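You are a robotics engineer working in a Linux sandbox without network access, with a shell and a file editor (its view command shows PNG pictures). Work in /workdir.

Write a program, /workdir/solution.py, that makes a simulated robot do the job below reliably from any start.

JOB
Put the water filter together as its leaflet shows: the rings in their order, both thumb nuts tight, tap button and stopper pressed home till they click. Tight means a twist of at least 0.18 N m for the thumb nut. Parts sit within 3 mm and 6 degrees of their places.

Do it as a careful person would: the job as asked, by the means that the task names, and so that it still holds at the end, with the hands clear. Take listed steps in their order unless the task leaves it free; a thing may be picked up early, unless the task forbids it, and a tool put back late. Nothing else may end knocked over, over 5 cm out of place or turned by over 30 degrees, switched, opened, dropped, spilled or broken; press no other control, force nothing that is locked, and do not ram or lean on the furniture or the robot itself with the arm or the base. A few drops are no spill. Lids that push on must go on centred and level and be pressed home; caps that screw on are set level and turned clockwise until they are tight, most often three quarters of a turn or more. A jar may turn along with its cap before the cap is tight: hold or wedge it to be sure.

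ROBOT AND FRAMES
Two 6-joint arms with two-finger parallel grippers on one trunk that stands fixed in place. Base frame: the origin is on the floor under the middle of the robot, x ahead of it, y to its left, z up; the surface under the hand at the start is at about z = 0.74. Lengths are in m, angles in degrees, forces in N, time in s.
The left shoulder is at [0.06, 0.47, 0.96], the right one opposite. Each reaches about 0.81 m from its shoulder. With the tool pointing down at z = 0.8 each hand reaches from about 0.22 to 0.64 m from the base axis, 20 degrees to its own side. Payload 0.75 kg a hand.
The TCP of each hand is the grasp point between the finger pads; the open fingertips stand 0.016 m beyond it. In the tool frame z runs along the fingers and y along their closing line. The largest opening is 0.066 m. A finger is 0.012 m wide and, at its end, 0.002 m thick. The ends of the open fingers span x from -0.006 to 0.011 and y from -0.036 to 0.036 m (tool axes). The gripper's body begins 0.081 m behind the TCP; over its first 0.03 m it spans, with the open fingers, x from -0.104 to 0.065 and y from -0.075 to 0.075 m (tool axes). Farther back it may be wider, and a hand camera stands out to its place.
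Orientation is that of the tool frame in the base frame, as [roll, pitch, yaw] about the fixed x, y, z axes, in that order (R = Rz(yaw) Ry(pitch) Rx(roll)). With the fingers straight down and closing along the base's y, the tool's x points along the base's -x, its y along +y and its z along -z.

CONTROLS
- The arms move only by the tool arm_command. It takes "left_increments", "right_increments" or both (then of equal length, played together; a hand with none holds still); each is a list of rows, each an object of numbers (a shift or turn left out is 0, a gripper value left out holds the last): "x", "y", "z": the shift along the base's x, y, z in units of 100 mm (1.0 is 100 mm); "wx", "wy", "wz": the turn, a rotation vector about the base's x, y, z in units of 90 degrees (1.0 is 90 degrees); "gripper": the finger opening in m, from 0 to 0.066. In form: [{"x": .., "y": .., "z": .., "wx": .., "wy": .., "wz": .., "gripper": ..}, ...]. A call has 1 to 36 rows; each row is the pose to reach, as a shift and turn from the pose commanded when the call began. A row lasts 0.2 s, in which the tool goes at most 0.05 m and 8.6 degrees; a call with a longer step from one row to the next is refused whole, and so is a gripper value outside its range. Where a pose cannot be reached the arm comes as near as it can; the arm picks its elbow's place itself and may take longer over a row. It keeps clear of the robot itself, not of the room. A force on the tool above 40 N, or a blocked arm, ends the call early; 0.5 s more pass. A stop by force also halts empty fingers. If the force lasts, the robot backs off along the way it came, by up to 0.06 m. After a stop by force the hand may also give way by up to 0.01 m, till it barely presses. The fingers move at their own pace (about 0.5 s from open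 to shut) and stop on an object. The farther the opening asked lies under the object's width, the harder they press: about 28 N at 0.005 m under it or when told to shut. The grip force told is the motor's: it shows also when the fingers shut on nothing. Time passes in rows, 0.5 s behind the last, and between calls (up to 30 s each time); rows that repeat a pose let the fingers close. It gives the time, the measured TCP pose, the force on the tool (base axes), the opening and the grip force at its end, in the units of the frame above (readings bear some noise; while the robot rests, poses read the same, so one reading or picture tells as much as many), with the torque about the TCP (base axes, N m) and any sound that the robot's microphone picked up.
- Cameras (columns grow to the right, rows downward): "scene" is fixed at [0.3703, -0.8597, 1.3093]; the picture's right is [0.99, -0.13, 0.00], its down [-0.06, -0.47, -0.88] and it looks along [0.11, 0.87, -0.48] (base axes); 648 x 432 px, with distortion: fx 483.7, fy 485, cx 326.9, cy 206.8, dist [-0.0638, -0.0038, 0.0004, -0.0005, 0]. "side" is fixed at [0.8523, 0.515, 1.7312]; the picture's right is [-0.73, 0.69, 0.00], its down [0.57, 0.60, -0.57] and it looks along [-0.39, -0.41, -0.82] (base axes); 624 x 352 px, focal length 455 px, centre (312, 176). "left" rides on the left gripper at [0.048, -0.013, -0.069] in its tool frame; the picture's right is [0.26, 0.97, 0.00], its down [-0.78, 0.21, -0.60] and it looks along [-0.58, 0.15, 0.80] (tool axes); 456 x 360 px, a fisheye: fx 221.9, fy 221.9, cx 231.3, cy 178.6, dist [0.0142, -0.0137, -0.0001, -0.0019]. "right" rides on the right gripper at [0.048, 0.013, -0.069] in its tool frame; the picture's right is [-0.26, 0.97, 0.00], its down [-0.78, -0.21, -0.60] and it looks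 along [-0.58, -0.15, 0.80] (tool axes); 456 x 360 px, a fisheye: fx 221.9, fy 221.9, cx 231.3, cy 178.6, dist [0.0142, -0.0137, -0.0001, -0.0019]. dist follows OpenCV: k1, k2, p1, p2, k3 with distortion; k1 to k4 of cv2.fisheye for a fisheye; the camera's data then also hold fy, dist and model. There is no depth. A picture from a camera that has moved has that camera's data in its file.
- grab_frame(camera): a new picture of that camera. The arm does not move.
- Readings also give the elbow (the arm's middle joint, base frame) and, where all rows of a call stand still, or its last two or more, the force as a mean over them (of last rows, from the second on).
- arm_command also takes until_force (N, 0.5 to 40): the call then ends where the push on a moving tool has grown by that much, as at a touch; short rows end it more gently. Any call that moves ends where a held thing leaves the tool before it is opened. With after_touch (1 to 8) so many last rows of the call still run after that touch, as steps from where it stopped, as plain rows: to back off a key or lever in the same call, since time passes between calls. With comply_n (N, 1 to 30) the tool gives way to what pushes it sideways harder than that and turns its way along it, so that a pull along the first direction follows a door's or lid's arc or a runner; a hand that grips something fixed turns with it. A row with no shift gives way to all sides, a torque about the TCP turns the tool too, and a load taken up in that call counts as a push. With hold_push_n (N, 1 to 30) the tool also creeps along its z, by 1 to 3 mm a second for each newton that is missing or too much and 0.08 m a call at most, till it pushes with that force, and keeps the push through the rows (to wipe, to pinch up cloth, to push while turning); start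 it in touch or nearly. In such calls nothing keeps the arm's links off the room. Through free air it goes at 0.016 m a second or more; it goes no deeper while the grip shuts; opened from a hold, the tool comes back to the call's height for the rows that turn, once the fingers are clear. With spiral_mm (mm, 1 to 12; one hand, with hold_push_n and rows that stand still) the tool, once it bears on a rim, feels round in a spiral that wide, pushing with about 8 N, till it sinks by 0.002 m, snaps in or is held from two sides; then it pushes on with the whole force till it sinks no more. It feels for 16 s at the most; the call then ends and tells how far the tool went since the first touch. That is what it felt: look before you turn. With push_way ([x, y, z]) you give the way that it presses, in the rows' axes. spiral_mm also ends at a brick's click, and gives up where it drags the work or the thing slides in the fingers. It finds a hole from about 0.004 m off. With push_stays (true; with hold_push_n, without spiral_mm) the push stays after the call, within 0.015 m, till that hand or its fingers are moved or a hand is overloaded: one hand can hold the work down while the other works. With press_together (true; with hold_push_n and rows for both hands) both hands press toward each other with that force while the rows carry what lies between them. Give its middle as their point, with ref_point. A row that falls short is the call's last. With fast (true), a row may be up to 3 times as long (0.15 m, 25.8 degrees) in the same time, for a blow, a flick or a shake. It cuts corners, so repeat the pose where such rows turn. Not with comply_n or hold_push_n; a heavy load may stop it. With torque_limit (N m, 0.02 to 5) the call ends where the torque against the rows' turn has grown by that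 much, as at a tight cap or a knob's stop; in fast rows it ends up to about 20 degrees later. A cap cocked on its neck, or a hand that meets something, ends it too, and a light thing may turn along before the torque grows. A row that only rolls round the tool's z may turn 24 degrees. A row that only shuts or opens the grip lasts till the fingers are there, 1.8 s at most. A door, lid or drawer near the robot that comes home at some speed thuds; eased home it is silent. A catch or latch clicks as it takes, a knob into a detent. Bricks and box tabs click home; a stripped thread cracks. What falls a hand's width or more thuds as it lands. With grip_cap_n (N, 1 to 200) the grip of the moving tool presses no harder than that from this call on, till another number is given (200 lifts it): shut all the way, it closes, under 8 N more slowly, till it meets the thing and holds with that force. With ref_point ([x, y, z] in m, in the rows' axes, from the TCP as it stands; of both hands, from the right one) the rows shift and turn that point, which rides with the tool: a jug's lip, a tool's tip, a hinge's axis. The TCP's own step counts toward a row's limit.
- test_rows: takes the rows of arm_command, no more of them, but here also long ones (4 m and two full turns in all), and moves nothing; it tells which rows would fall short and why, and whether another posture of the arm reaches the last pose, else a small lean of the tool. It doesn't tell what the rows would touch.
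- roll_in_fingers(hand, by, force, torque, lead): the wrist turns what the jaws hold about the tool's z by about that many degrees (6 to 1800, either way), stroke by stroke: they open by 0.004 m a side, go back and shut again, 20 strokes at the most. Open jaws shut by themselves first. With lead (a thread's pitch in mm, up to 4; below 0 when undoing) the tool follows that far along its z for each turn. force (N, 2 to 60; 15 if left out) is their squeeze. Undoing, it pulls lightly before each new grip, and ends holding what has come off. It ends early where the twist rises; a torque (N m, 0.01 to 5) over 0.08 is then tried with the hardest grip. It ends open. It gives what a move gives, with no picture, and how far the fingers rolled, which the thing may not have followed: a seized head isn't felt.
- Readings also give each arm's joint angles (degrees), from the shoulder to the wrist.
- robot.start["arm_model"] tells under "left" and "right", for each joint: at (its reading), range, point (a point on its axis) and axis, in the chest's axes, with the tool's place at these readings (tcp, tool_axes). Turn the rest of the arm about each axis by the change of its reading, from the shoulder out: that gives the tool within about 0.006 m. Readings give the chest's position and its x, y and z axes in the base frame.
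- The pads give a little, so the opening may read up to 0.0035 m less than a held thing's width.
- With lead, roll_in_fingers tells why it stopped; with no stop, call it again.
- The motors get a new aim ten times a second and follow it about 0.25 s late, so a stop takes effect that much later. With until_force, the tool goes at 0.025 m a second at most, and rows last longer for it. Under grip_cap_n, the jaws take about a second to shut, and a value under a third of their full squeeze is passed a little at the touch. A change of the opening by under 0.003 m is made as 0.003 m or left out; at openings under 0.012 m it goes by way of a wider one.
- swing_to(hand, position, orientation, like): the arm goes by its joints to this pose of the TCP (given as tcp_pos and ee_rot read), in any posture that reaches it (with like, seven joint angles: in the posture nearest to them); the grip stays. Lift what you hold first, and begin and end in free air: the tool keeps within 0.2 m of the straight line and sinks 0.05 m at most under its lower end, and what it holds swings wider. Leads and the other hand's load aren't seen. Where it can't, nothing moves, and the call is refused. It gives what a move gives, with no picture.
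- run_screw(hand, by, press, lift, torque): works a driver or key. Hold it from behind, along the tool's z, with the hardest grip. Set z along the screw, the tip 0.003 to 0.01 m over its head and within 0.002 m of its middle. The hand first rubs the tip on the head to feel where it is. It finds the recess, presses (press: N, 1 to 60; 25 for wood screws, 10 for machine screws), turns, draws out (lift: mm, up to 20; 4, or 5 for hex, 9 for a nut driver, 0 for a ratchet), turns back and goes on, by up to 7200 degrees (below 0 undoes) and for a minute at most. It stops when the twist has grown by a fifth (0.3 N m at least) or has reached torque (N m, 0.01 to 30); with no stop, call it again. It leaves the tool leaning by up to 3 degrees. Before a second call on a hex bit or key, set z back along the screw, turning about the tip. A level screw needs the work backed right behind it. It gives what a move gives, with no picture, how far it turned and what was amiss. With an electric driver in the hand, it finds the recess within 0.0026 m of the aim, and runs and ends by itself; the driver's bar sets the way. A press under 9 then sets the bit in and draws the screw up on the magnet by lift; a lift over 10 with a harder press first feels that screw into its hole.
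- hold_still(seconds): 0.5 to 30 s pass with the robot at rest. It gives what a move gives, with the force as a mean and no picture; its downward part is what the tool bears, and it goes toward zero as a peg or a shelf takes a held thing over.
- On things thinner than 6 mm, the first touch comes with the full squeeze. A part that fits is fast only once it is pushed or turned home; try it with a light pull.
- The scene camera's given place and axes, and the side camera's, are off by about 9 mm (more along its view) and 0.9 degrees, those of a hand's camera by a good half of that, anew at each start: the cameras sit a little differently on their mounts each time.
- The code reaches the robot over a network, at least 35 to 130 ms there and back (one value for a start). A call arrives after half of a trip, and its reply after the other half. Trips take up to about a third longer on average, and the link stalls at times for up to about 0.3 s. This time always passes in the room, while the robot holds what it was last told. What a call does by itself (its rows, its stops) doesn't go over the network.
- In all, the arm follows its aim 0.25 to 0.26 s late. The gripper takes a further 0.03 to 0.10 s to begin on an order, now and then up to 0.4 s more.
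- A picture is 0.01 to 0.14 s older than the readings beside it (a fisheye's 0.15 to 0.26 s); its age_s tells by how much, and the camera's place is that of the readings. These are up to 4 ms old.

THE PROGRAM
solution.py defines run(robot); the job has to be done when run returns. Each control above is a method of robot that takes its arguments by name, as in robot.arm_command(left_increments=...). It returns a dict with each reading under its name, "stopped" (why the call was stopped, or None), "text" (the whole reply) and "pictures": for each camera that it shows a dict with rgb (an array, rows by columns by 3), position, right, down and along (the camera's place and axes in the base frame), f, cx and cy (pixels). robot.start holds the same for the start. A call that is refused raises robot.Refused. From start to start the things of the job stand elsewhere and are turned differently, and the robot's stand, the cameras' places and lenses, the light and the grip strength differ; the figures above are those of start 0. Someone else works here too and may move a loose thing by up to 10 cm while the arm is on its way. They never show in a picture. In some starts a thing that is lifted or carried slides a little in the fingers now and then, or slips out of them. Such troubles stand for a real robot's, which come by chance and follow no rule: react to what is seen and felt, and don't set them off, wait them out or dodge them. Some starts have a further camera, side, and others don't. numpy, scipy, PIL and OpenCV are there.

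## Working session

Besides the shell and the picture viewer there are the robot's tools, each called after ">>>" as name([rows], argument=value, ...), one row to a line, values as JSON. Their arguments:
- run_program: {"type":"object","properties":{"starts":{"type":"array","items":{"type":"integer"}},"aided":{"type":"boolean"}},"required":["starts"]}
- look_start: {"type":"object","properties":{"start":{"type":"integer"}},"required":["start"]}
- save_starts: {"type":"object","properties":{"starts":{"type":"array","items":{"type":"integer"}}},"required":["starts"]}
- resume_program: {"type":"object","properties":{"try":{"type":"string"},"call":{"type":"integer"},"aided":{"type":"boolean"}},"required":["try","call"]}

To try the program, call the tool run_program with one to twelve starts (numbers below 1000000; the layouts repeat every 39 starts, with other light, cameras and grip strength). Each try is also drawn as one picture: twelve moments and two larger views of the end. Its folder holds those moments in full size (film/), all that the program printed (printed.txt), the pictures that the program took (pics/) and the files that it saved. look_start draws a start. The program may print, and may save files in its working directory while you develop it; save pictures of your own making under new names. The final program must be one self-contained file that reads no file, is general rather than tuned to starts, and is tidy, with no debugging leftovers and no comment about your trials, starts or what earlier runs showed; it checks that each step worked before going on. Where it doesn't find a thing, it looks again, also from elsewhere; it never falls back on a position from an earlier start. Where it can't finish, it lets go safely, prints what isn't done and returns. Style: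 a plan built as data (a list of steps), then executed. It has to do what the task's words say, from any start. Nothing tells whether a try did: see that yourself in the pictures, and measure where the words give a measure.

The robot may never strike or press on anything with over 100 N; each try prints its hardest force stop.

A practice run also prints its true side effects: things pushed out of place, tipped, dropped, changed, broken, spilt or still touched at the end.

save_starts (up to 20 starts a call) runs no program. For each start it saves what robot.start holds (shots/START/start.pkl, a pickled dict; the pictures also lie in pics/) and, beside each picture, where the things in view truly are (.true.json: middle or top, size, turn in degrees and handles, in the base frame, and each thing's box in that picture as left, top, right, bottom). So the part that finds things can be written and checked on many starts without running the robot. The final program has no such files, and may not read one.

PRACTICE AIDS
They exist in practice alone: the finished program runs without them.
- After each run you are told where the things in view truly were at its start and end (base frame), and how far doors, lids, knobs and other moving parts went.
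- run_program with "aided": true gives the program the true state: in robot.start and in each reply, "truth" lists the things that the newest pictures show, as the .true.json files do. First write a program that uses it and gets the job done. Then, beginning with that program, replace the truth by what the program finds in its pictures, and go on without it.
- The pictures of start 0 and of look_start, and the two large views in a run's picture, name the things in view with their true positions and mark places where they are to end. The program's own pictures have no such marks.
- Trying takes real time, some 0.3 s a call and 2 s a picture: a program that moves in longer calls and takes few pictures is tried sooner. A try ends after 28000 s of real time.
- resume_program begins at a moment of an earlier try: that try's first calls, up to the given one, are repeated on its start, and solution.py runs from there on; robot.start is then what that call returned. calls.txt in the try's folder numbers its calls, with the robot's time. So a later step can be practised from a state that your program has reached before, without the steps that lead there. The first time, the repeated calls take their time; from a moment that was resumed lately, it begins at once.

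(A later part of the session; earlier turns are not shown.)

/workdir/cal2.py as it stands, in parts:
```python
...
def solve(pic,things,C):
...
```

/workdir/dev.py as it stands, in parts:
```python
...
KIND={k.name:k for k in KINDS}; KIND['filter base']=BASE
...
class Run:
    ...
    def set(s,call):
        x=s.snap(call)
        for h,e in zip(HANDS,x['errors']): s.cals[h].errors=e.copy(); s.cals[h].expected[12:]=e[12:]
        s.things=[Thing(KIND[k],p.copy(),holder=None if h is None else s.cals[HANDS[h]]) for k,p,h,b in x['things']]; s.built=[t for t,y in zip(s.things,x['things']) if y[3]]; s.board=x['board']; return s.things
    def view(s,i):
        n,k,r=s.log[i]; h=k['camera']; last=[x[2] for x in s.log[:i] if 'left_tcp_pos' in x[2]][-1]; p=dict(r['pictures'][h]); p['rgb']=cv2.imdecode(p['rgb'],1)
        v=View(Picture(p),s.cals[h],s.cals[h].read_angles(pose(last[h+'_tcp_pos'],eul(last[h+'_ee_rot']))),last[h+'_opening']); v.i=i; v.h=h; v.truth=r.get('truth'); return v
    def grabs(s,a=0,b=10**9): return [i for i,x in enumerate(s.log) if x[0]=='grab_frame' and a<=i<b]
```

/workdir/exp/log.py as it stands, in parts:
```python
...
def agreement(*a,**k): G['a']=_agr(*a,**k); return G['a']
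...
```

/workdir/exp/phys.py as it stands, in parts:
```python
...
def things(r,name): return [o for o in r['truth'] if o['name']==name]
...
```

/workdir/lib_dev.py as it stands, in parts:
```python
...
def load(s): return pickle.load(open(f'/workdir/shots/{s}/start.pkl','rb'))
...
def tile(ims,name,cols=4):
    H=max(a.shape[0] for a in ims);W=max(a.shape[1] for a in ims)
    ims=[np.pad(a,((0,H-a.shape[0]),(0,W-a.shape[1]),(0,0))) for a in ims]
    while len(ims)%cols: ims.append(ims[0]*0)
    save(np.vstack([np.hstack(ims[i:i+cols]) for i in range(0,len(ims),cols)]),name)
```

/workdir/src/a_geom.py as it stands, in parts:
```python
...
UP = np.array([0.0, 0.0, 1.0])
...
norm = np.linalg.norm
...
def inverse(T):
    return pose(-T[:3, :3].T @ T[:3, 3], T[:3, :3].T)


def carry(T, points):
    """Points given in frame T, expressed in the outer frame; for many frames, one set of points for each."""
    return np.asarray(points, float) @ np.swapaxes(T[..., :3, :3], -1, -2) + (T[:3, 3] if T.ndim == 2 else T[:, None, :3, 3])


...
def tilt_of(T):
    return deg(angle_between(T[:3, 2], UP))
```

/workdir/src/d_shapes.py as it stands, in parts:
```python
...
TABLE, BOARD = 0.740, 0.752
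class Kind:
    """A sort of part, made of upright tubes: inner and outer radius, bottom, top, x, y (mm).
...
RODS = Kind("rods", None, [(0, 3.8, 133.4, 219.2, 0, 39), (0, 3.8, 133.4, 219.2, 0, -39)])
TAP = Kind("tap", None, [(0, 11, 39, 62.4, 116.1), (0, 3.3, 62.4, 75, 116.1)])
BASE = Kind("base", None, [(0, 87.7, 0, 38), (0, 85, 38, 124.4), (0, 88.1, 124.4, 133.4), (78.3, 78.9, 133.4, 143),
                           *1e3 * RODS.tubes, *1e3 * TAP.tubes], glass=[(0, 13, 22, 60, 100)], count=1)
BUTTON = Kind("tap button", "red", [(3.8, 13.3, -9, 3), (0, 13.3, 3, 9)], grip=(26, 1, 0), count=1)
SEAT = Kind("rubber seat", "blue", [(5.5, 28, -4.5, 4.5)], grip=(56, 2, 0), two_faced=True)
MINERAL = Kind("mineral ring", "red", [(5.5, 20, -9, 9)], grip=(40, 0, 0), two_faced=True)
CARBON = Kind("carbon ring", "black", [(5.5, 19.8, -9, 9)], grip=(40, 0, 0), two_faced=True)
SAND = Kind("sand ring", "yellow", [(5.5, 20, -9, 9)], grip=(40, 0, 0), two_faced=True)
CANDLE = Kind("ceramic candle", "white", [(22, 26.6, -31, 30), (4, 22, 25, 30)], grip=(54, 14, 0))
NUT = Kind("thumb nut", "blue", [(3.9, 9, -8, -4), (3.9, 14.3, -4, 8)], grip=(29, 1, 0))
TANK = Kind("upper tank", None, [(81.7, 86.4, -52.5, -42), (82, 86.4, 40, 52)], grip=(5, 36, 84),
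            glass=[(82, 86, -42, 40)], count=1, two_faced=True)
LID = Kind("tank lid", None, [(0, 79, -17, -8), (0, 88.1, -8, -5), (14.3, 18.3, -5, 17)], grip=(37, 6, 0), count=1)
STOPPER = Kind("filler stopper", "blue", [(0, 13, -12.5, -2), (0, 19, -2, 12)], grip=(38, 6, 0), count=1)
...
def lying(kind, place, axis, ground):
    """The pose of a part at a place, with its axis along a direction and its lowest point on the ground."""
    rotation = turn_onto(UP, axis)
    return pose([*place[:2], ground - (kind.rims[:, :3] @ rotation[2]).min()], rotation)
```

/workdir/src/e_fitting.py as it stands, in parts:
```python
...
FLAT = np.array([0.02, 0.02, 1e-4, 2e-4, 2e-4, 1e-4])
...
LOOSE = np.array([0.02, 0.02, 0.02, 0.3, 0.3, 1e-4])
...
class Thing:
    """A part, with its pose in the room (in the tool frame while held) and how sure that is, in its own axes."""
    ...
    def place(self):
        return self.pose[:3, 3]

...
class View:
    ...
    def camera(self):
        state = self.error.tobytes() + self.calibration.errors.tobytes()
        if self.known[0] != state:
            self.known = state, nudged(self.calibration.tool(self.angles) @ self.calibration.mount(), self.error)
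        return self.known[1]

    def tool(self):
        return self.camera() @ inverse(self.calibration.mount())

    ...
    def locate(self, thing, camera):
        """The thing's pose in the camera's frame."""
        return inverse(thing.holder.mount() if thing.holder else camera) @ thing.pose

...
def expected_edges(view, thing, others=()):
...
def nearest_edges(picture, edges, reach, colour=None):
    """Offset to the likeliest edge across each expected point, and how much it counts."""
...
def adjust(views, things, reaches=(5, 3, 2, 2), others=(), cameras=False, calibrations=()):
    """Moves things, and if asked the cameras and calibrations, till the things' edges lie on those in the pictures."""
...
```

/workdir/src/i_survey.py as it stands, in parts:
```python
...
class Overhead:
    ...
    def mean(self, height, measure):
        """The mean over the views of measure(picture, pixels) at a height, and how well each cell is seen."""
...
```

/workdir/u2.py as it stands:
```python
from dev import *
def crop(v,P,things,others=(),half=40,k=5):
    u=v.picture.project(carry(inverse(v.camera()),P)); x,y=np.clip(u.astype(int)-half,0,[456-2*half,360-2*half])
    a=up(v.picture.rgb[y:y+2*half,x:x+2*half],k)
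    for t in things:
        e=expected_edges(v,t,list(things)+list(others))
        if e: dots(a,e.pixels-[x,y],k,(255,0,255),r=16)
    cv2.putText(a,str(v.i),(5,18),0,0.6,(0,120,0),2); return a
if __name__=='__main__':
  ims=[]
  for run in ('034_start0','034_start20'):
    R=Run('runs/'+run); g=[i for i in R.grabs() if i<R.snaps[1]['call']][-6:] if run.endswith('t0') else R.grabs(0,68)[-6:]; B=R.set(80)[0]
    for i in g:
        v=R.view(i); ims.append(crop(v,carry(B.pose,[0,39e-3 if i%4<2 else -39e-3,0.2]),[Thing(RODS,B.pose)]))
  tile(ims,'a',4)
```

View /workdir/v/a.png

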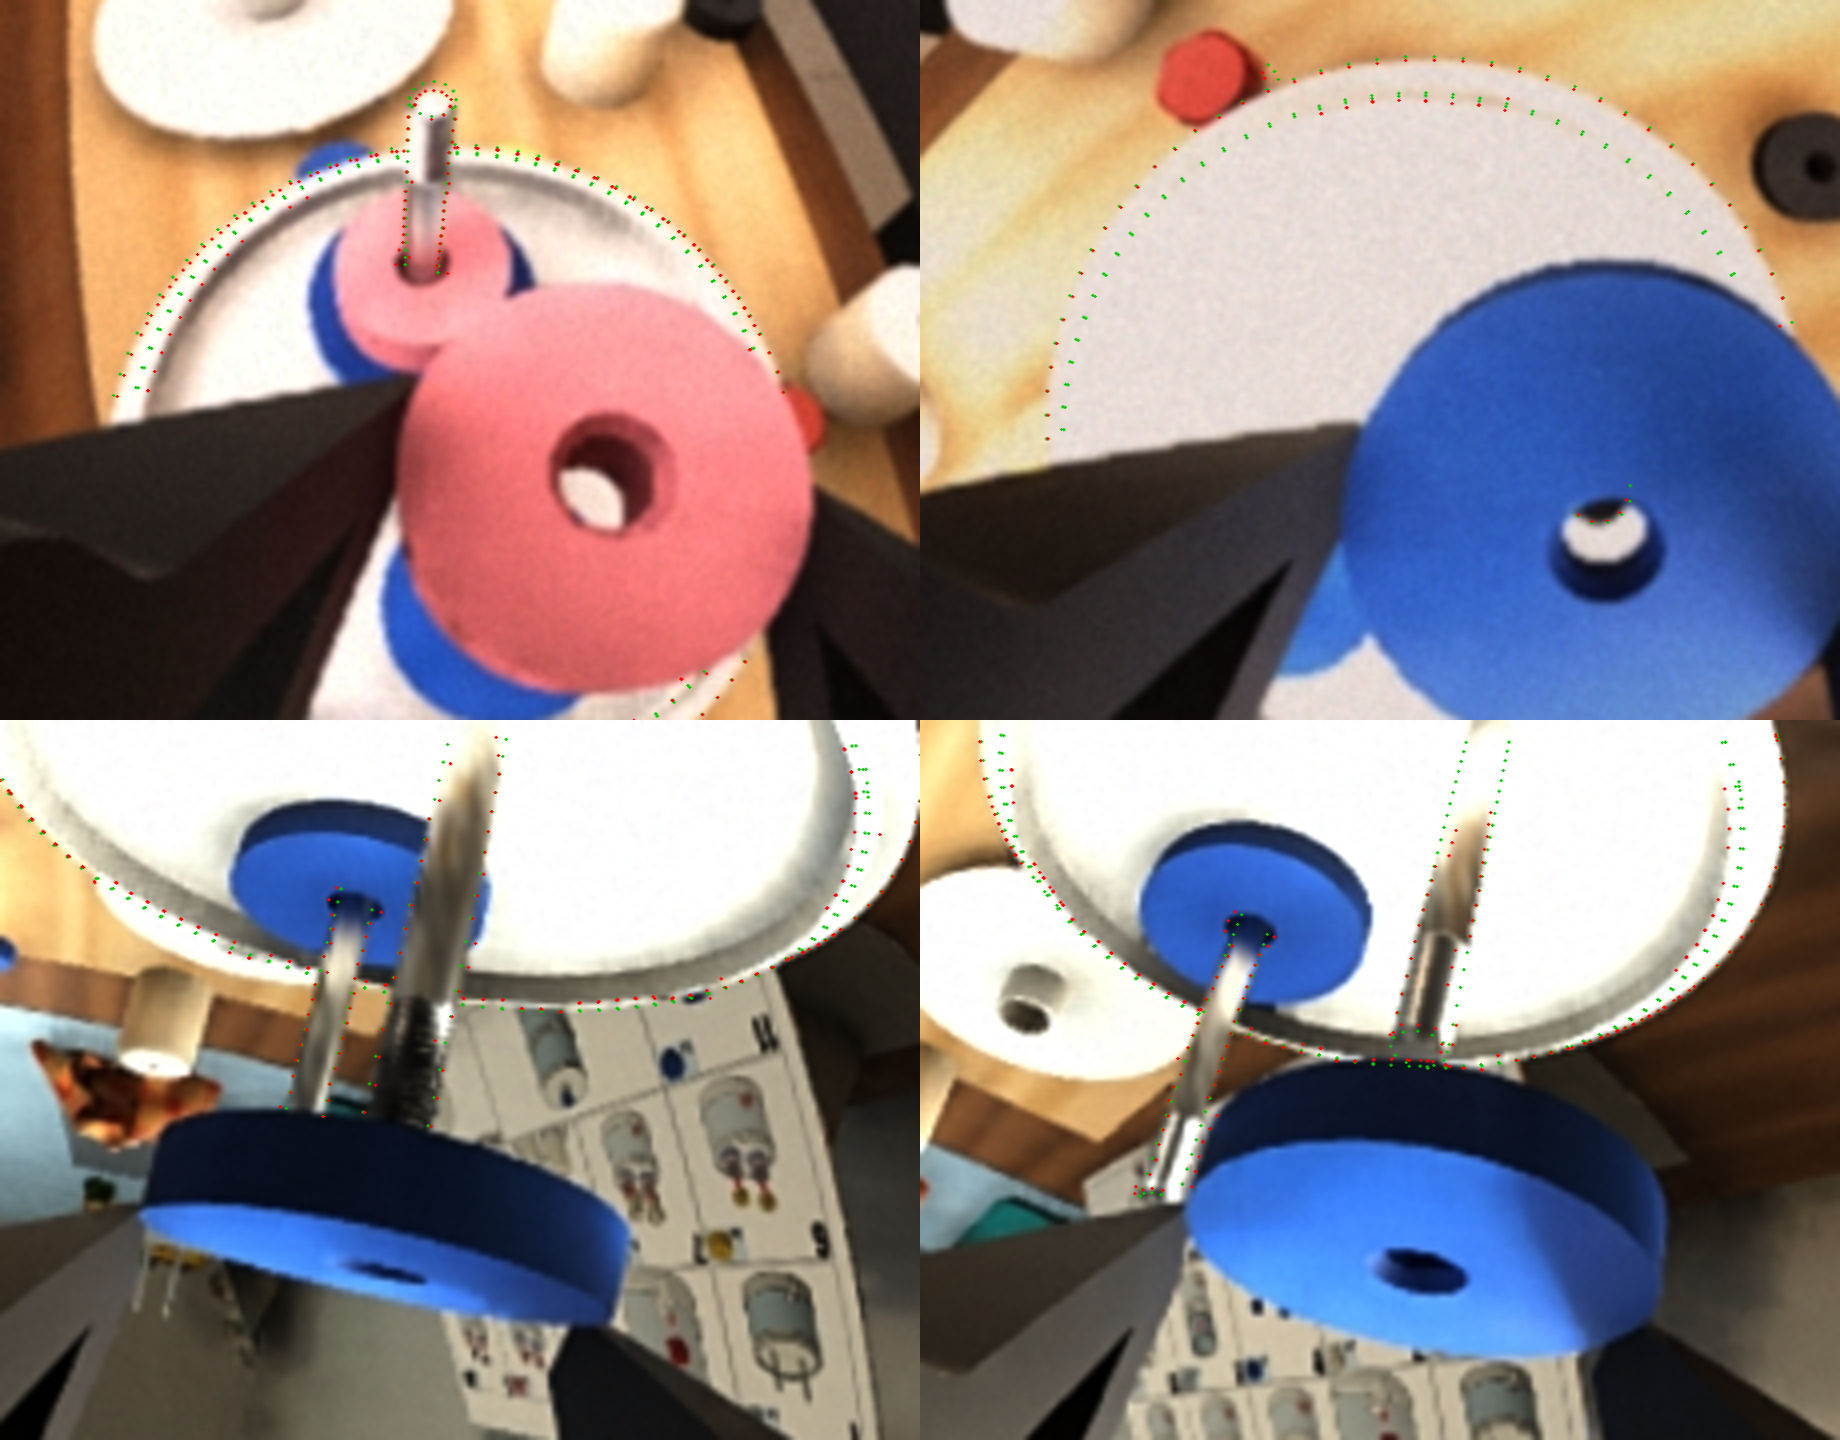

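```bash
cd /workdir; cat > u6.py <<'E'
from dev import *
import dev
def load_run(run,end):
    R=Run('runs/'+run); first=[s for s in R.snaps if s['name']=='prepare'][0]['call']
    G,GB,GT=pickle.load(open(f'v/gold_{run}.pkl','rb')); allT=[Thing(KIND[k],p) for k,p in GT]; V=[]
    for i in R.grabs(0,end):
        T=R.set(max(i+1,first)) if i>=first else R.set(first); v=R.view(i); v.things=[]; ch=GB@inverse(T[0].pose)
        for t in T:
            if t.holder: v.things.append(t); continue
            if t in R.built: t.pose=ch@t.pose
            v.things.append(min((a for a in allT if a.kind is t.kind),key=lambda a:norm(a.place-t.place)))
        V.append(v)
    for c,g in zip(R.cals.values(),G): c.errors=g.copy()
    return V,allT
def rim_fit(V,kind,reach=3,held=False,near=0.3):
    rows={}
    for v in V:
        for t in v.things:
            if t.kind is kind and bool(t.holder)==held and norm(v.locate(t,v.camera())[:3,3])<near:
                e=expected_edges(v,t,v.things)
                if not e: continue
                off,w=nearest_edges(v.picture,e,reach,kind.colour)
                for p,s,o,ww,ol in zip(e.points,e.slopes,off,w,e.outline):
                    for n,(inner,outer,lo,hi,x,y) in enumerate(kind.tubes):
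                        r=math.hypot(p[0]-x,p[1]-y)
                        for rr in (inner,outer):
                            if abs(r-rr)<1e-6 and lo-1e-6<p[2]<hi+1e-6:
                                z=lo if abs(p[2]-lo)<1e-6 else hi if abs(p[2]-hi)<1e-6 else None
                                rows.setdefault((n,round(rr*1e3,1),None if z is None else round(z*1e3,1)),[]).append((s[:2]@[p[0]-x,p[1]-y]/r*1e-3,s[2]*1e-3,o,ww))
    for key,r in sorted(rows.items(),key=str):
        r=np.array(r); x=np.zeros(2)
        for sc in (3,1.5,1,.7,.7,.7):
            w=r[:,3]/(1+((r[:,2]-r[:,:2]@x)/sc)**2); H=(r[:,:2].T*w)@r[:,:2]+np.eye(2)*.5; x=np.linalg.solve(H,r[:,:2].T@(w*r[:,2]))
        print(kind.name,key,'n',len(r),f'w{w.mean():.2f}','dr,dz',x.round(2),'sd',np.sqrt(np.diag(np.linalg.inv(H))).round(2))
if __name__=='__main__':
    V=load_run('034_start0',260)[0]+load_run('034_start20',260)[0]
    B2=Kind("base", None, [(0, 87.7, 0, 38), (0, 85, 38, 124.4), (0, 88.1, 124.4, 133.4), (75, 79.5, 133.4, 143),*1e3 * RODS.tubes, *1e3 * TAP.tubes], count=1)
    for v in V: v.things[0].kind=B2
    rim_fit(V,B2)
    for k in (SEAT,MINERAL,CARBON,SAND,CANDLE,NUT,STOPPER,LID,TANK): rim_fit(V,k,2)
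E
python u6.py
```

```text
base (0, np.float64(87.7), None) n 241 w0.35 dr,dz [ 0.28 -0.  ] sd [0.11 1.41]
base (0, np.float64(87.7), np.float64(0.0)) n 436 w0.43 dr,dz [0.14 2.43] sd [0.11 0.28]
base (0, np.float64(87.7), np.float64(38.0)) n 411 w0.46 dr,dz [-1.15 -1.25] sd [0.1  0.13]
base (1, np.float64(85.0), None) n 373 w0.47 dr,dz [-0.11 -0.  ] sd [0.06 1.41]
base (2, np.float64(88.1), None) n 52 w0.58 dr,dz [-0. -0.] sd [0.12 1.41]
base (2, np.float64(88.1), np.float64(124.4)) n 305 w0.32 dr,dz [-0.55 -1.48] sd [0.12 0.14]
base (2, np.float64(88.1), np.float64(133.4)) n 642 w0.70 dr,dz [0.06 0.16] sd [0.04 0.05]
base (3, np.float64(75.0), np.float64(143.0)) n 1392 w0.38 dr,dz [ 1.35 -0.03] sd [0.07 0.06]
base (3, np.float64(79.5), None) n 75 w0.08 dr,dz [-0.36 -0.  ] sd [0.26 1.41]
base (3, np.float64(79.5), np.float64(143.0)) n 1472 w0.50 dr,dz [-0.74 -0.36] sd [0.05 0.04]
base (4, np.float64(3.8), None) n 935 w0.52 dr,dz [0.03 0.  ] sd [0.03 1.41]
base (4, np.float64(3.8), np.float64(219.2)) n 128 w0.30 dr,dz [-0.66  0.28] sd [0.16 0.08]
base (5, np.float64(3.8), None) n 762 w0.50 dr,dz [0.05 0.  ] sd [0.03 1.41]
base (5, np.float64(3.8), np.float64(219.2)) n 111 w0.21 dr,dz [-0.26  0.15] sd [0.14 0.14]
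base (6, np.float64(11.0), None) n 175 w0.47 dr,dz [0.13 0.  ] sd [0.07 1.41]
base (6, np.float64(11.0), np.float64(39.0)) n 179 w0.40 dr,dz [-0.13 -0.18] sd [0.11 0.4 ]
base (6, np.float64(11.0), np.float64(62.4)) n 138 w0.49 dr,dz [0.02 0.21] sd [0.09 0.15]
base (7, np.float64(3.3), None) n 27 w0.35 dr,dz [0.54 0.  ] sd [0.22 1.41]
base (7, np.float64(3.3), np.float64(75.0)) n 29 w0.27 dr,dz [-0.25 -0.44] sd [0.29 0.48]
rubber seat (0, np.float64(28.0), None) n 351 w0.43 dr,dz [-0.12 -0.  ] sd [0.06 1.41]
rubber seat (0, np.float64(28.0), np.float64(-4.5)) n 840 w0.71 dr,dz [-0.19  0.23] sd [0.05 0.11]
rubber seat (0, np.float64(28.0), np.float64(4.5)) n 2767 w0.66 dr,dz [-0.03 -0.08] sd [0.02 0.04]
rubber seat (0, np.float64(5.5), np.float64(-4.5)) n 53 w0.63 dr,dz [-0.16  1.2 ] sd [0.37 0.66]
rubber seat (0, np.float64(5.5), np.float64(4.5)) n 419 w0.62 dr,dz [0.42 0.24] sd [0.05 0.09]
mineral ring (0, np.float64(20.0), None) n 334 w0.42 dr,dz [-0.02  0.  ] sd [0.06 1.41]
mineral ring (0, np.float64(20.0), np.float64(-9.0)) n 550 w0.61 dr,dz [-0.06 -0.08] sd [0.06 0.13]
mineral ring (0, np.float64(20.0), np.float64(9.0)) n 1072 w0.60 dr,dz [ 0.04 -0.06] sd [0.03 0.05]
mineral ring (0, np.float64(5.5), np.float64(-9.0)) n 14 w0.45 dr,dz [-0.43  0.49] sd [0.46 0.46]
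mineral ring (0, np.float64(5.5), np.float64(9.0)) n 298 w0.56 dr,dz [ 0.35 -0.04] sd [0.06 0.1 ]
carbon ring (0, np.float64(19.8), None) n 239 w0.46 dr,dz [-0.01 -0.  ] sd [0.09 1.41]
carbon ring (0, np.float64(19.8), np.float64(-9.0)) n 393 w0.54 dr,dz [0.08 0.53] sd [0.11 0.15]
carbon ring (0, np.float64(19.8), np.float64(9.0)) n 750 w0.50 dr,dz [0.08 0.05] sd [0.06 0.07]
carbon ring (0, np.float64(5.5), np.float64(-9.0)) n 14 w0.13 dr,dz [ 0.52 -0.05] sd [0.54 1.31]
carbon ring (0, np.float64(5.5), np.float64(9.0)) n 228 w0.40 dr,dz [0.25 0.31] sd [0.1  0.12]
sand ring (0, np.float64(20.0), None) n 251 w0.37 dr,dz [-0.11  0.  ] sd [0.09 1.41]
sand ring (0, np.float64(20.0), np.float64(-9.0)) n 458 w0.57 dr,dz [-0.21  0.1 ] sd [0.1  0.16]
sand ring (0, np.float64(20.0), np.float64(9.0)) n 805 w0.49 dr,dz [0.04 0.08] sd [0.05 0.07]
sand ring (0, np.float64(5.5), np.float64(-9.0)) n 8 w0.31 dr,dz [-0.7  -0.35] sd [0.69 1.32]
sand ring (0, np.float64(5.5), np.float64(9.0)) n 239 w0.48 dr,dz [0.02 0.26] sd [0.09 0.13]
ceramic candle (0, np.float64(22.0), np.float64(-31.0)) n 3 w0.67 dr,dz [-0.38 -0.16] sd [0.63 1.32]
ceramic candle (0, np.float64(26.6), None) n 687 w0.26 dr,dz [0.29 0.  ] sd [0.06 1.41]
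ceramic candle (0, np.float64(26.6), np.float64(-31.0)) n 555 w0.37 dr,dz [0.12 0.37] sd [0.13 0.17]
ceramic candle (0, np.float64(26.6), np.float64(30.0)) n 656 w0.28 dr,dz [-0.13 -0.06] sd [0.06 0.08]
ceramic candle (1, np.float64(4.0), np.float64(25.0)) n 23 w0.13 dr,dz [0.79 0.09] sd [0.84 0.87]
ceramic candle (1, np.float64(4.0), np.float64(30.0)) n 148 w0.18 dr,dz [-0.13  0.42] sd [0.11 0.21]
thumb nut (0, np.float64(3.9), np.float64(-8.0)) n 1 w0.73 dr,dz [-0.44 -0.2 ] sd [0.83 1.32]
thumb nut (0, np.float64(9.0), np.float64(-8.0)) n 42 w0.50 dr,dz [0.17 0.47] sd [0.98 0.71]
thumb nut (1, np.float64(14.3), None) n 81 w0.47 dr,dz [0.16 0.  ] sd [0.13 1.41]
thumb nut (1, np.float64(14.3), np.float64(-4.0)) n 151 w0.46 dr,dz [ 0.09 -0.01] sd [0.15 0.25]
thumb nut (1, np.float64(14.3), np.float64(8.0)) n 272 w0.50 dr,dz [0.27 0.17] sd [0.08 0.12]
thumb nut (1, np.float64(3.9), np.float64(8.0)) n 114 w0.40 dr,dz [0.09 0.27] sd [0.11 0.21]
filler stopper (0, np.float64(13.0), None) n 18 w0.40 dr,dz [-0.11 -0.  ] sd [0.44 1.41]
filler stopper (0, np.float64(13.0), np.float64(-12.5)) n 144 w0.35 dr,dz [-0.69  0.85] sd [0.37 0.35]
filler stopper (1, np.float64(19.0), None) n 91 w0.44 dr,dz [ 0.36 -0.  ] sd [0.18 1.41]
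filler stopper (1, np.float64(19.0), np.float64(-2.0)) n 252 w0.39 dr,dz [-0.07 -0.61] sd [0.19 0.23]
filler stopper (1, np.float64(19.0), np.float64(12.0)) n 426 w0.38 dr,dz [-0.92  0.35] sd [0.12 0.13]
tank lid (0, np.float64(79.0), np.float64(-17.0)) n 146 w0.67 dr,dz [2.73 2.87] sd [0.79 0.67]
tank lid (1, np.float64(88.1), None) n 12 w0.63 dr,dz [ 0.07 -0.  ] sd [0.3  1.41]
tank lid (1, np.float64(88.1), np.float64(-5.0)) n 605 w0.72 dr,dz [0.05 0.06] sd [0.05 0.06]
tank lid (1, np.float64(88.1), np.float64(-8.0)) n 305 w0.64 dr,dz [-0.4  -1.24] sd [0.11 0.15]
tank lid (2, np.float64(14.3), np.float64(17.0)) n 181 w0.32 dr,dz [0.15 0.04] sd [0.32 0.2 ]
tank lid (2, np.float64(18.3), None) n 103 w0.34 dr,dz [-0.73  0.  ] sd [0.18 1.41]
tank lid (2, np.float64(18.3), np.float64(17.0)) n 231 w0.20 dr,dz [-0.47  1.01] sd [0.43 0.2 ]
upper tank (0, np.float64(81.7), np.float64(-42.0)) n 140 w0.50 dr,dz [0.1  0.98] sd [0.29 0.28]
upper tank (0, np.float64(81.7), np.float64(-52.5)) n 57 w0.15 dr,dz [0.14 0.8 ] sd [0.72 0.64]
upper tank (0, np.float64(86.4), None) n 9 w0.37 dr,dz [-0.31  0.  ] sd [0.62 1.41]
upper tank (0, np.float64(86.4), np.float64(-42.0)) n 141 w0.61 dr,dz [-0.11  1.09] sd [0.23 0.23]
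upper tank (0, np.float64(86.4), np.float64(-52.5)) n 99 w0.72 dr,dz [-0.43 -0.6 ] sd [0.38 0.41]
upper tank (1, np.float64(82.0), np.float64(40.0)) n 7 w0.56 dr,dz [-0.04 -0.22] sd [1.4 0.7]
upper tank (1, np.float64(82.0), np.float64(52.0)) n 9 w0.78 dr,dz [0.14 0.14] sd [1.35 0.42]
upper tank (1, np.float64(86.4), None) n 5 w0.62 dr,dz [-0.15  0.  ] sd [0.56 1.41]
upper tank (1, np.float64(86.4), np.float64(40.0)) n 32 w0.51 dr,dz [-0.08  0.27] sd [0.7  0.33]
upper tank (1, np.float64(86.4), np.float64(52.0)) n 13 w0.72 dr,dz [-0.85  0.61] sd [0.87 0.37]
```

```bash
cd /workdir; cat > u7.py <<'E'
from u6 import *
V=load_run('034_start0',260)[0]+load_run('034_start20',260)[0]
V=[v for v in V if norm(v.tool()[:2,3]-v.things[0].place[:2])<0.14 and v.i>50]
_ee=expected_edges
def test(name,K,inner=1.0):
    def ee(view,thing,others=()):
        e=_ee(view,thing,others)
        if e: e.share=e.share*np.where(e.outline|(e.points[:,2]>0.145),1,inner)
        return e
    dev.expected_edges=ee; E=[];A=[]
    for v in V:
        GB=v.things[0].pose; b=Thing(K,GB,np.array([0.002,0.002,1e-4,1e-4,1e-4,0.02])); A.append(agreement([v],b,v.things[1:])); adjust([v],[b],(5,3,2,2),v.things[1:])
        E.append(norm(carry(b.pose,RODS.tubes[:,[4,5,3]])-carry(GB,RODS.tubes[:,[4,5,3]]),axis=1).max()*1e3)
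    print(name,len(E),np.percentile(E,[50,75,90,100]),'agree',np.percentile(A,[0,10,50]))
def base(lip): return Kind("base", None, [(0, 87.7, 0, 38), (0, 85, 38, 124.4), (0, 88.1, 123.4, 133.4), lip,*1e3 * RODS.tubes, *1e3 * TAP.tubes], count=1)
test('old',BASE)
for lip in ((76,79,133.4,143),(75.5,78.5,133.4,143),(76.3,78.7,133.4,142.7)):
    for inner in (1,.25,0): test(f'{lip} {inner}',base(lip),inner)
E
python u7.py
```

```text
old 62 [0.73 1.29 2.67 3.92] agree [0.25 0.39 0.51]
(76, 79, 133.4, 143) 1 62 [0.52 0.76 1.03 1.49] agree [0.32 0.42 0.53]
(76, 79, 133.4, 143) 0.25 62 [0.54 0.7  1.03 1.41] agree [0.42 0.49 0.59]
(76, 79, 133.4, 143) 0 62 [0.53 0.77 1.21 2.8 ] agree [0.43 0.52 0.63]
(75.5, 78.5, 133.4, 143) 1 62 [0.45 0.79 0.96 1.53] agree [0.31 0.41 0.53]
(75.5, 78.5, 133.4, 143) 0.25 62 [0.45 0.67 0.94 1.44] agree [0.42 0.51 0.58]
(75.5, 78.5, 133.4, 143) 0 62 [0.51 0.72 1.07 2.51] agree [0.43 0.53 0.64]
(76.3, 78.7, 133.4, 142.7) 1 62 [0.5  0.65 0.91 1.37] agree [0.32 0.43 0.54]
(76.3, 78.7, 133.4, 142.7) 0.25 62 [0.48 0.67 0.96 1.31] agree [0.42 0.51 0.59]
(76.3, 78.7, 133.4, 142.7) 0 62 [0.53 0.73 1.05 2.43] agree [0.43 0.54 0.65]
```

```bash
cd /workdir; cat > u8.py <<'E'
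from u2 import *
ims=[]
for run,ii in (('034_start0',(68,70,72,78,84,93)),('034_start20',(77,80,82,90,92,103))):
    R=Run('runs/'+run); g=R.grabs()
    for i in ii:
        i=min(g,key=lambda j:abs(j-i)); T=R.set(i+1); v=R.view(i); b=[t for t in T if t.kind is BUTTON][0]
        P=carry(v.tool(),b.place) if b.holder else b.place
        ims.append(crop(v,P,[b],T,half=55,k=4))
tile(ims,'a',4)
E
python u8.py
```

```text
(no output)
```

View /workdir/v/a.png

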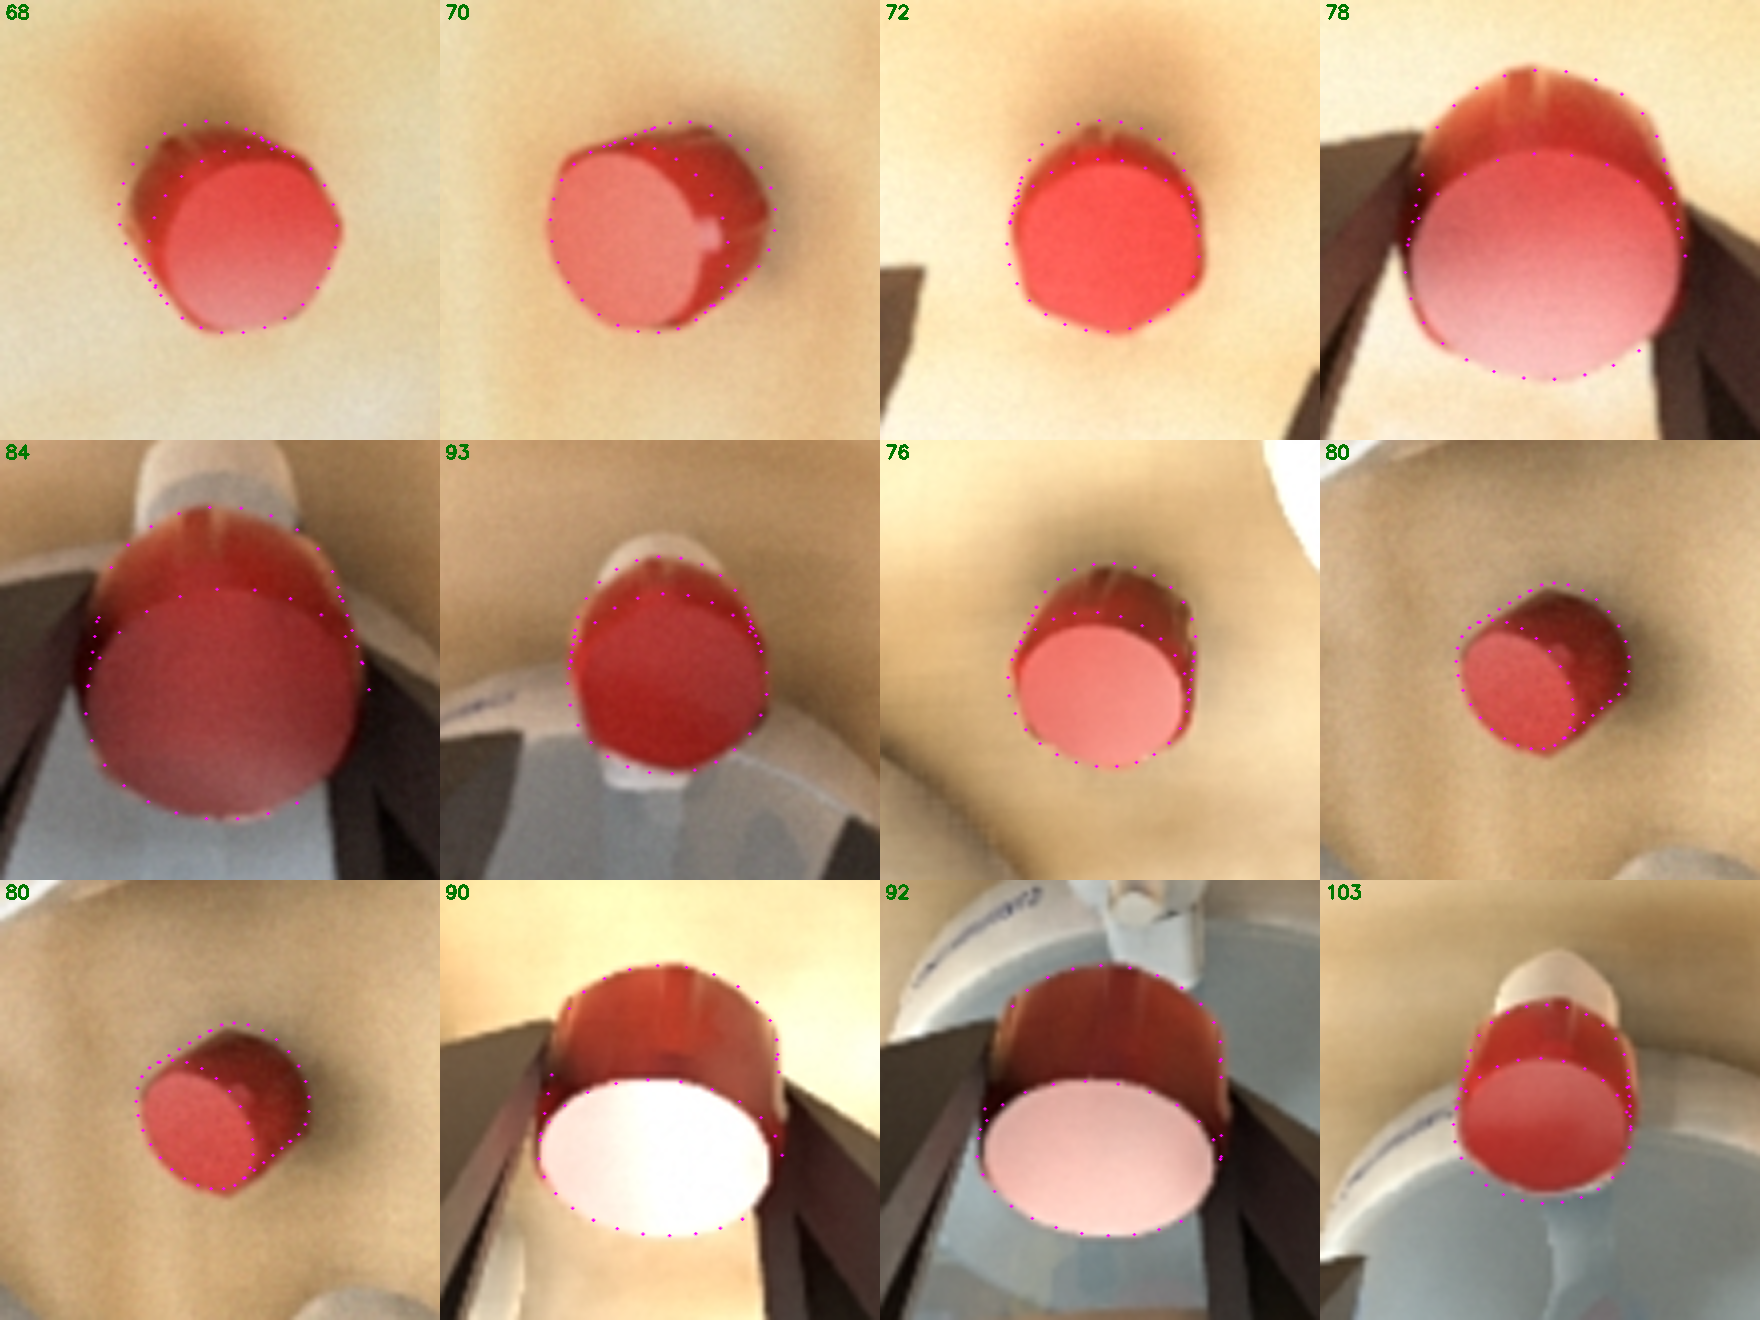

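```bash
cd /workdir; sed -i 's/(0, 88.1, 124.4, 133.4), (78.3, 78.9, 133.4, 143)/(0, 88.1, 123.4, 133.4), (76, 78.7, 133.4, 142.8)/; s/(0, 85, 38, 124.4)/(0, 85, 38, 123.4)/; s/(0, 87.7, 0, 38)/(0, 87.7, 1.5, 38)/' src/d_shapes.py; sed -i 's/(0, 87.7, 1.5, 38)/(0, 87.7, 0, 38)/' src/d_shapes.py
(python u3.py 034_start0 300 > v/o0.txt &  python u3.py 034_start20 300 > v/o1.txt; wait); head -5 v/o0.txt v/o1.txt
cat > u9.py <<'E'
from u6 import *
S=[load_run('034_start0',74),load_run('034_start20',84)]
for tubes in ([(0,13.3,-9,9)],[(0,13.1,-9,7),(0,12,7,9)],[(0,13.1,-9,6),(0,12,6,9)],[(0,12.9,-9,7),(0,11.8,7,9)],[(0,12.9,-9,6),(0,11.6,6,8.5)]):
    K=Kind('tap button','red',tubes); V=[]
    for vs,T in S:
        b=[t for t in T if t.kind.name=='tap button'][0]; b.kind=K; b.pose=lying(K,b.place,UP,BOARD); b.spread=FLAT
        vs=[v for v in vs if b in v.things and norm(v.camera()[:3,3]-b.place)<0.22]; adjust(vs,[b],(4,3,2,2),vs[0].things); V+=vs
        c=replace(b,spread=LOOSE); adjust(vs,[c],(3,2,2),[t for t in vs[0].things if t is not b])
        print(len(vs),f'{agreement(vs,b,vs[0].things):.2f}',(b.place*1e3).round(1),'loose',((c.place-b.place)*1e3).round(1),round(tilt_of(c.pose),1))
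    rim_fit(V,K,3,near=0.22)
E
python u9.py | sed 's/np.float64//g'
```

```text
==> v/o0.txt <==
7.226953983306885
[-0.03 -0.06  0.1   0.08  0.    0.05  0.14 -0.31 -0.97 -0.12  0.   -0.01  0.07 -0.16  0.07  0.01 -0.03 -0.03]
[ 0.02 -0.05  0.2  -0.01 -0.1   0.    0.1   0.43  0.32  0.07 -0.01  0.   -0.23 -0.49  0.43 -0.02  0.02  0.04]
[ 0.31 -0.21  0.13 -0.    0.   -0.05]
116 right survey-gold [ 0.3  0.3 -0.4] view-gold [ 0.1 -0.2  0.1]

==> v/o1.txt <==
6.829869031906128
[-0.03 -0.15  0.1   0.02  0.01  0.03  0.19 -0.29 -1.51 -0.11  0.03 -0.01 -0.   -0.34  0.26 -0.01  0.01  0.01]
[ 0.   -0.05  0.17 -0.02  0.01  0.09  0.27  0.19 -1.01  0.09 -0.08  0.   -0.   -0.23 -0.16 -0.03  0.05  0.04]
[-0.01  0.25 -0.36 -0.01  0.01 -0.1 ]
131 right survey-gold [-0.3  0.2 -0. ] view-gold [ 0.2 -0.1  0.1]
3 0.50 [342.2 307.4 761. ] loose [ 0.2  0.1 -0.7] 6.6
3 0.52 [486.2  81.2 761. ] loose [-0.  -0.2 -0.3] 4.3
tap button (0, (13.3), None) n 60 w0.42 dr,dz [-0.06 -0.  ] sd [0.12 1.41]
tap button (0, (13.3), (-9.0)) n 66 w0.61 dr,dz [-0.51 -0.17] sd [0.15 0.46]
tap button (0, (13.3), (9.0)) n 130 w0.45 dr,dz [-0.7   0.24] sd [0.09 0.18]
3 0.58 [342.6 307.5 761.1] loose [0.  0.  0.3] 0.6
3 0.57 [486.4  80.7 761. ] loose [-0.3 -0.   0.6] 1.5
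tap button (0, (13.1), None) n 50 w0.36 dr,dz [ 0.17 -0.  ] sd [0.14 1.41]
tap button (0, (13.1), (-9.0)) n 67 w0.66 dr,dz [-0.18  0.26] sd [0.15 0.45]
tap button (0, (13.1), (7.0)) n 120 w0.42 dr,dz [0.36 0.03] sd [0.1  0.25]
tap button (1, (12.0), (9.0)) n 120 w0.57 dr,dz [0.19 0.27] sd [0.08 0.16]
3 0.57 [342.7 307.5 761.1] loose [0.  0.1 0.4] 0.9
3 0.62 [486.3  80.7 761. ] loose [-0.2  0.   0.5] 1.1
tap button (0, (13.1), None) n 50 w0.35 dr,dz [ 0.17 -0.  ] sd [0.15 1.41]
tap button (0, (13.1), (-9.0)) n 67 w0.67 dr,dz [-0.16  0.32] sd [0.14 0.45]
tap button (0, (13.1), (6.0)) n 101 w0.45 dr,dz [0.46 0.22] sd [0.09 0.27]
tap button (1, (12.0), None) n 10 w0.29 dr,dz [-0.  0.] sd [0.33 1.41]
tap button (1, (12.0), (9.0)) n 120 w0.58 dr,dz [0.2  0.32] sd [0.08 0.16]
3 0.51 [342.8 307.5 761.1] loose [-0.   0.   0.6] 2.1
3 0.55 [486.2  80.7 761. ] loose [-0.3 -0.1  0.8] 2.5
tap button (0, (12.9), None) n 50 w0.37 dr,dz [ 0.35 -0.  ] sd [0.14 1.41]
tap button (0, (12.9), (-9.0)) n 62 w0.64 dr,dz [0.05 0.42] sd [0.16 0.49]
tap button (0, (12.9), (7.0)) n 116 w0.47 dr,dz [-0.46  2.06] sd [0.09 0.22]
tap button (1, (11.8), (9.0)) n 115 w0.57 dr,dz [0.37 0.31] sd [0.08 0.16]
3 0.44 [342.9 307.5 761.1] loose [0.  0.1 1.4] 4.1
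3 0.51 [486.3  80.8 761. ] loose [-0.4 -0.2  1.2] 2.7
tap button (0, (12.9), None) n 50 w0.36 dr,dz [ 0.28 -0.  ] sd [0.14 1.41]
tap button (0, (12.9), (-9.0)) n 62 w0.62 dr,dz [0.06 0.38] sd [0.16 0.5 ]
tap button (0, (12.9), (6.0)) n 113 w0.40 dr,dz [0.52 0.72] sd [0.1  0.25]
tap button (1, (11.6), (8.5)) n 115 w0.53 dr,dz [0.54 0.82] sd [0.08 0.17]
```

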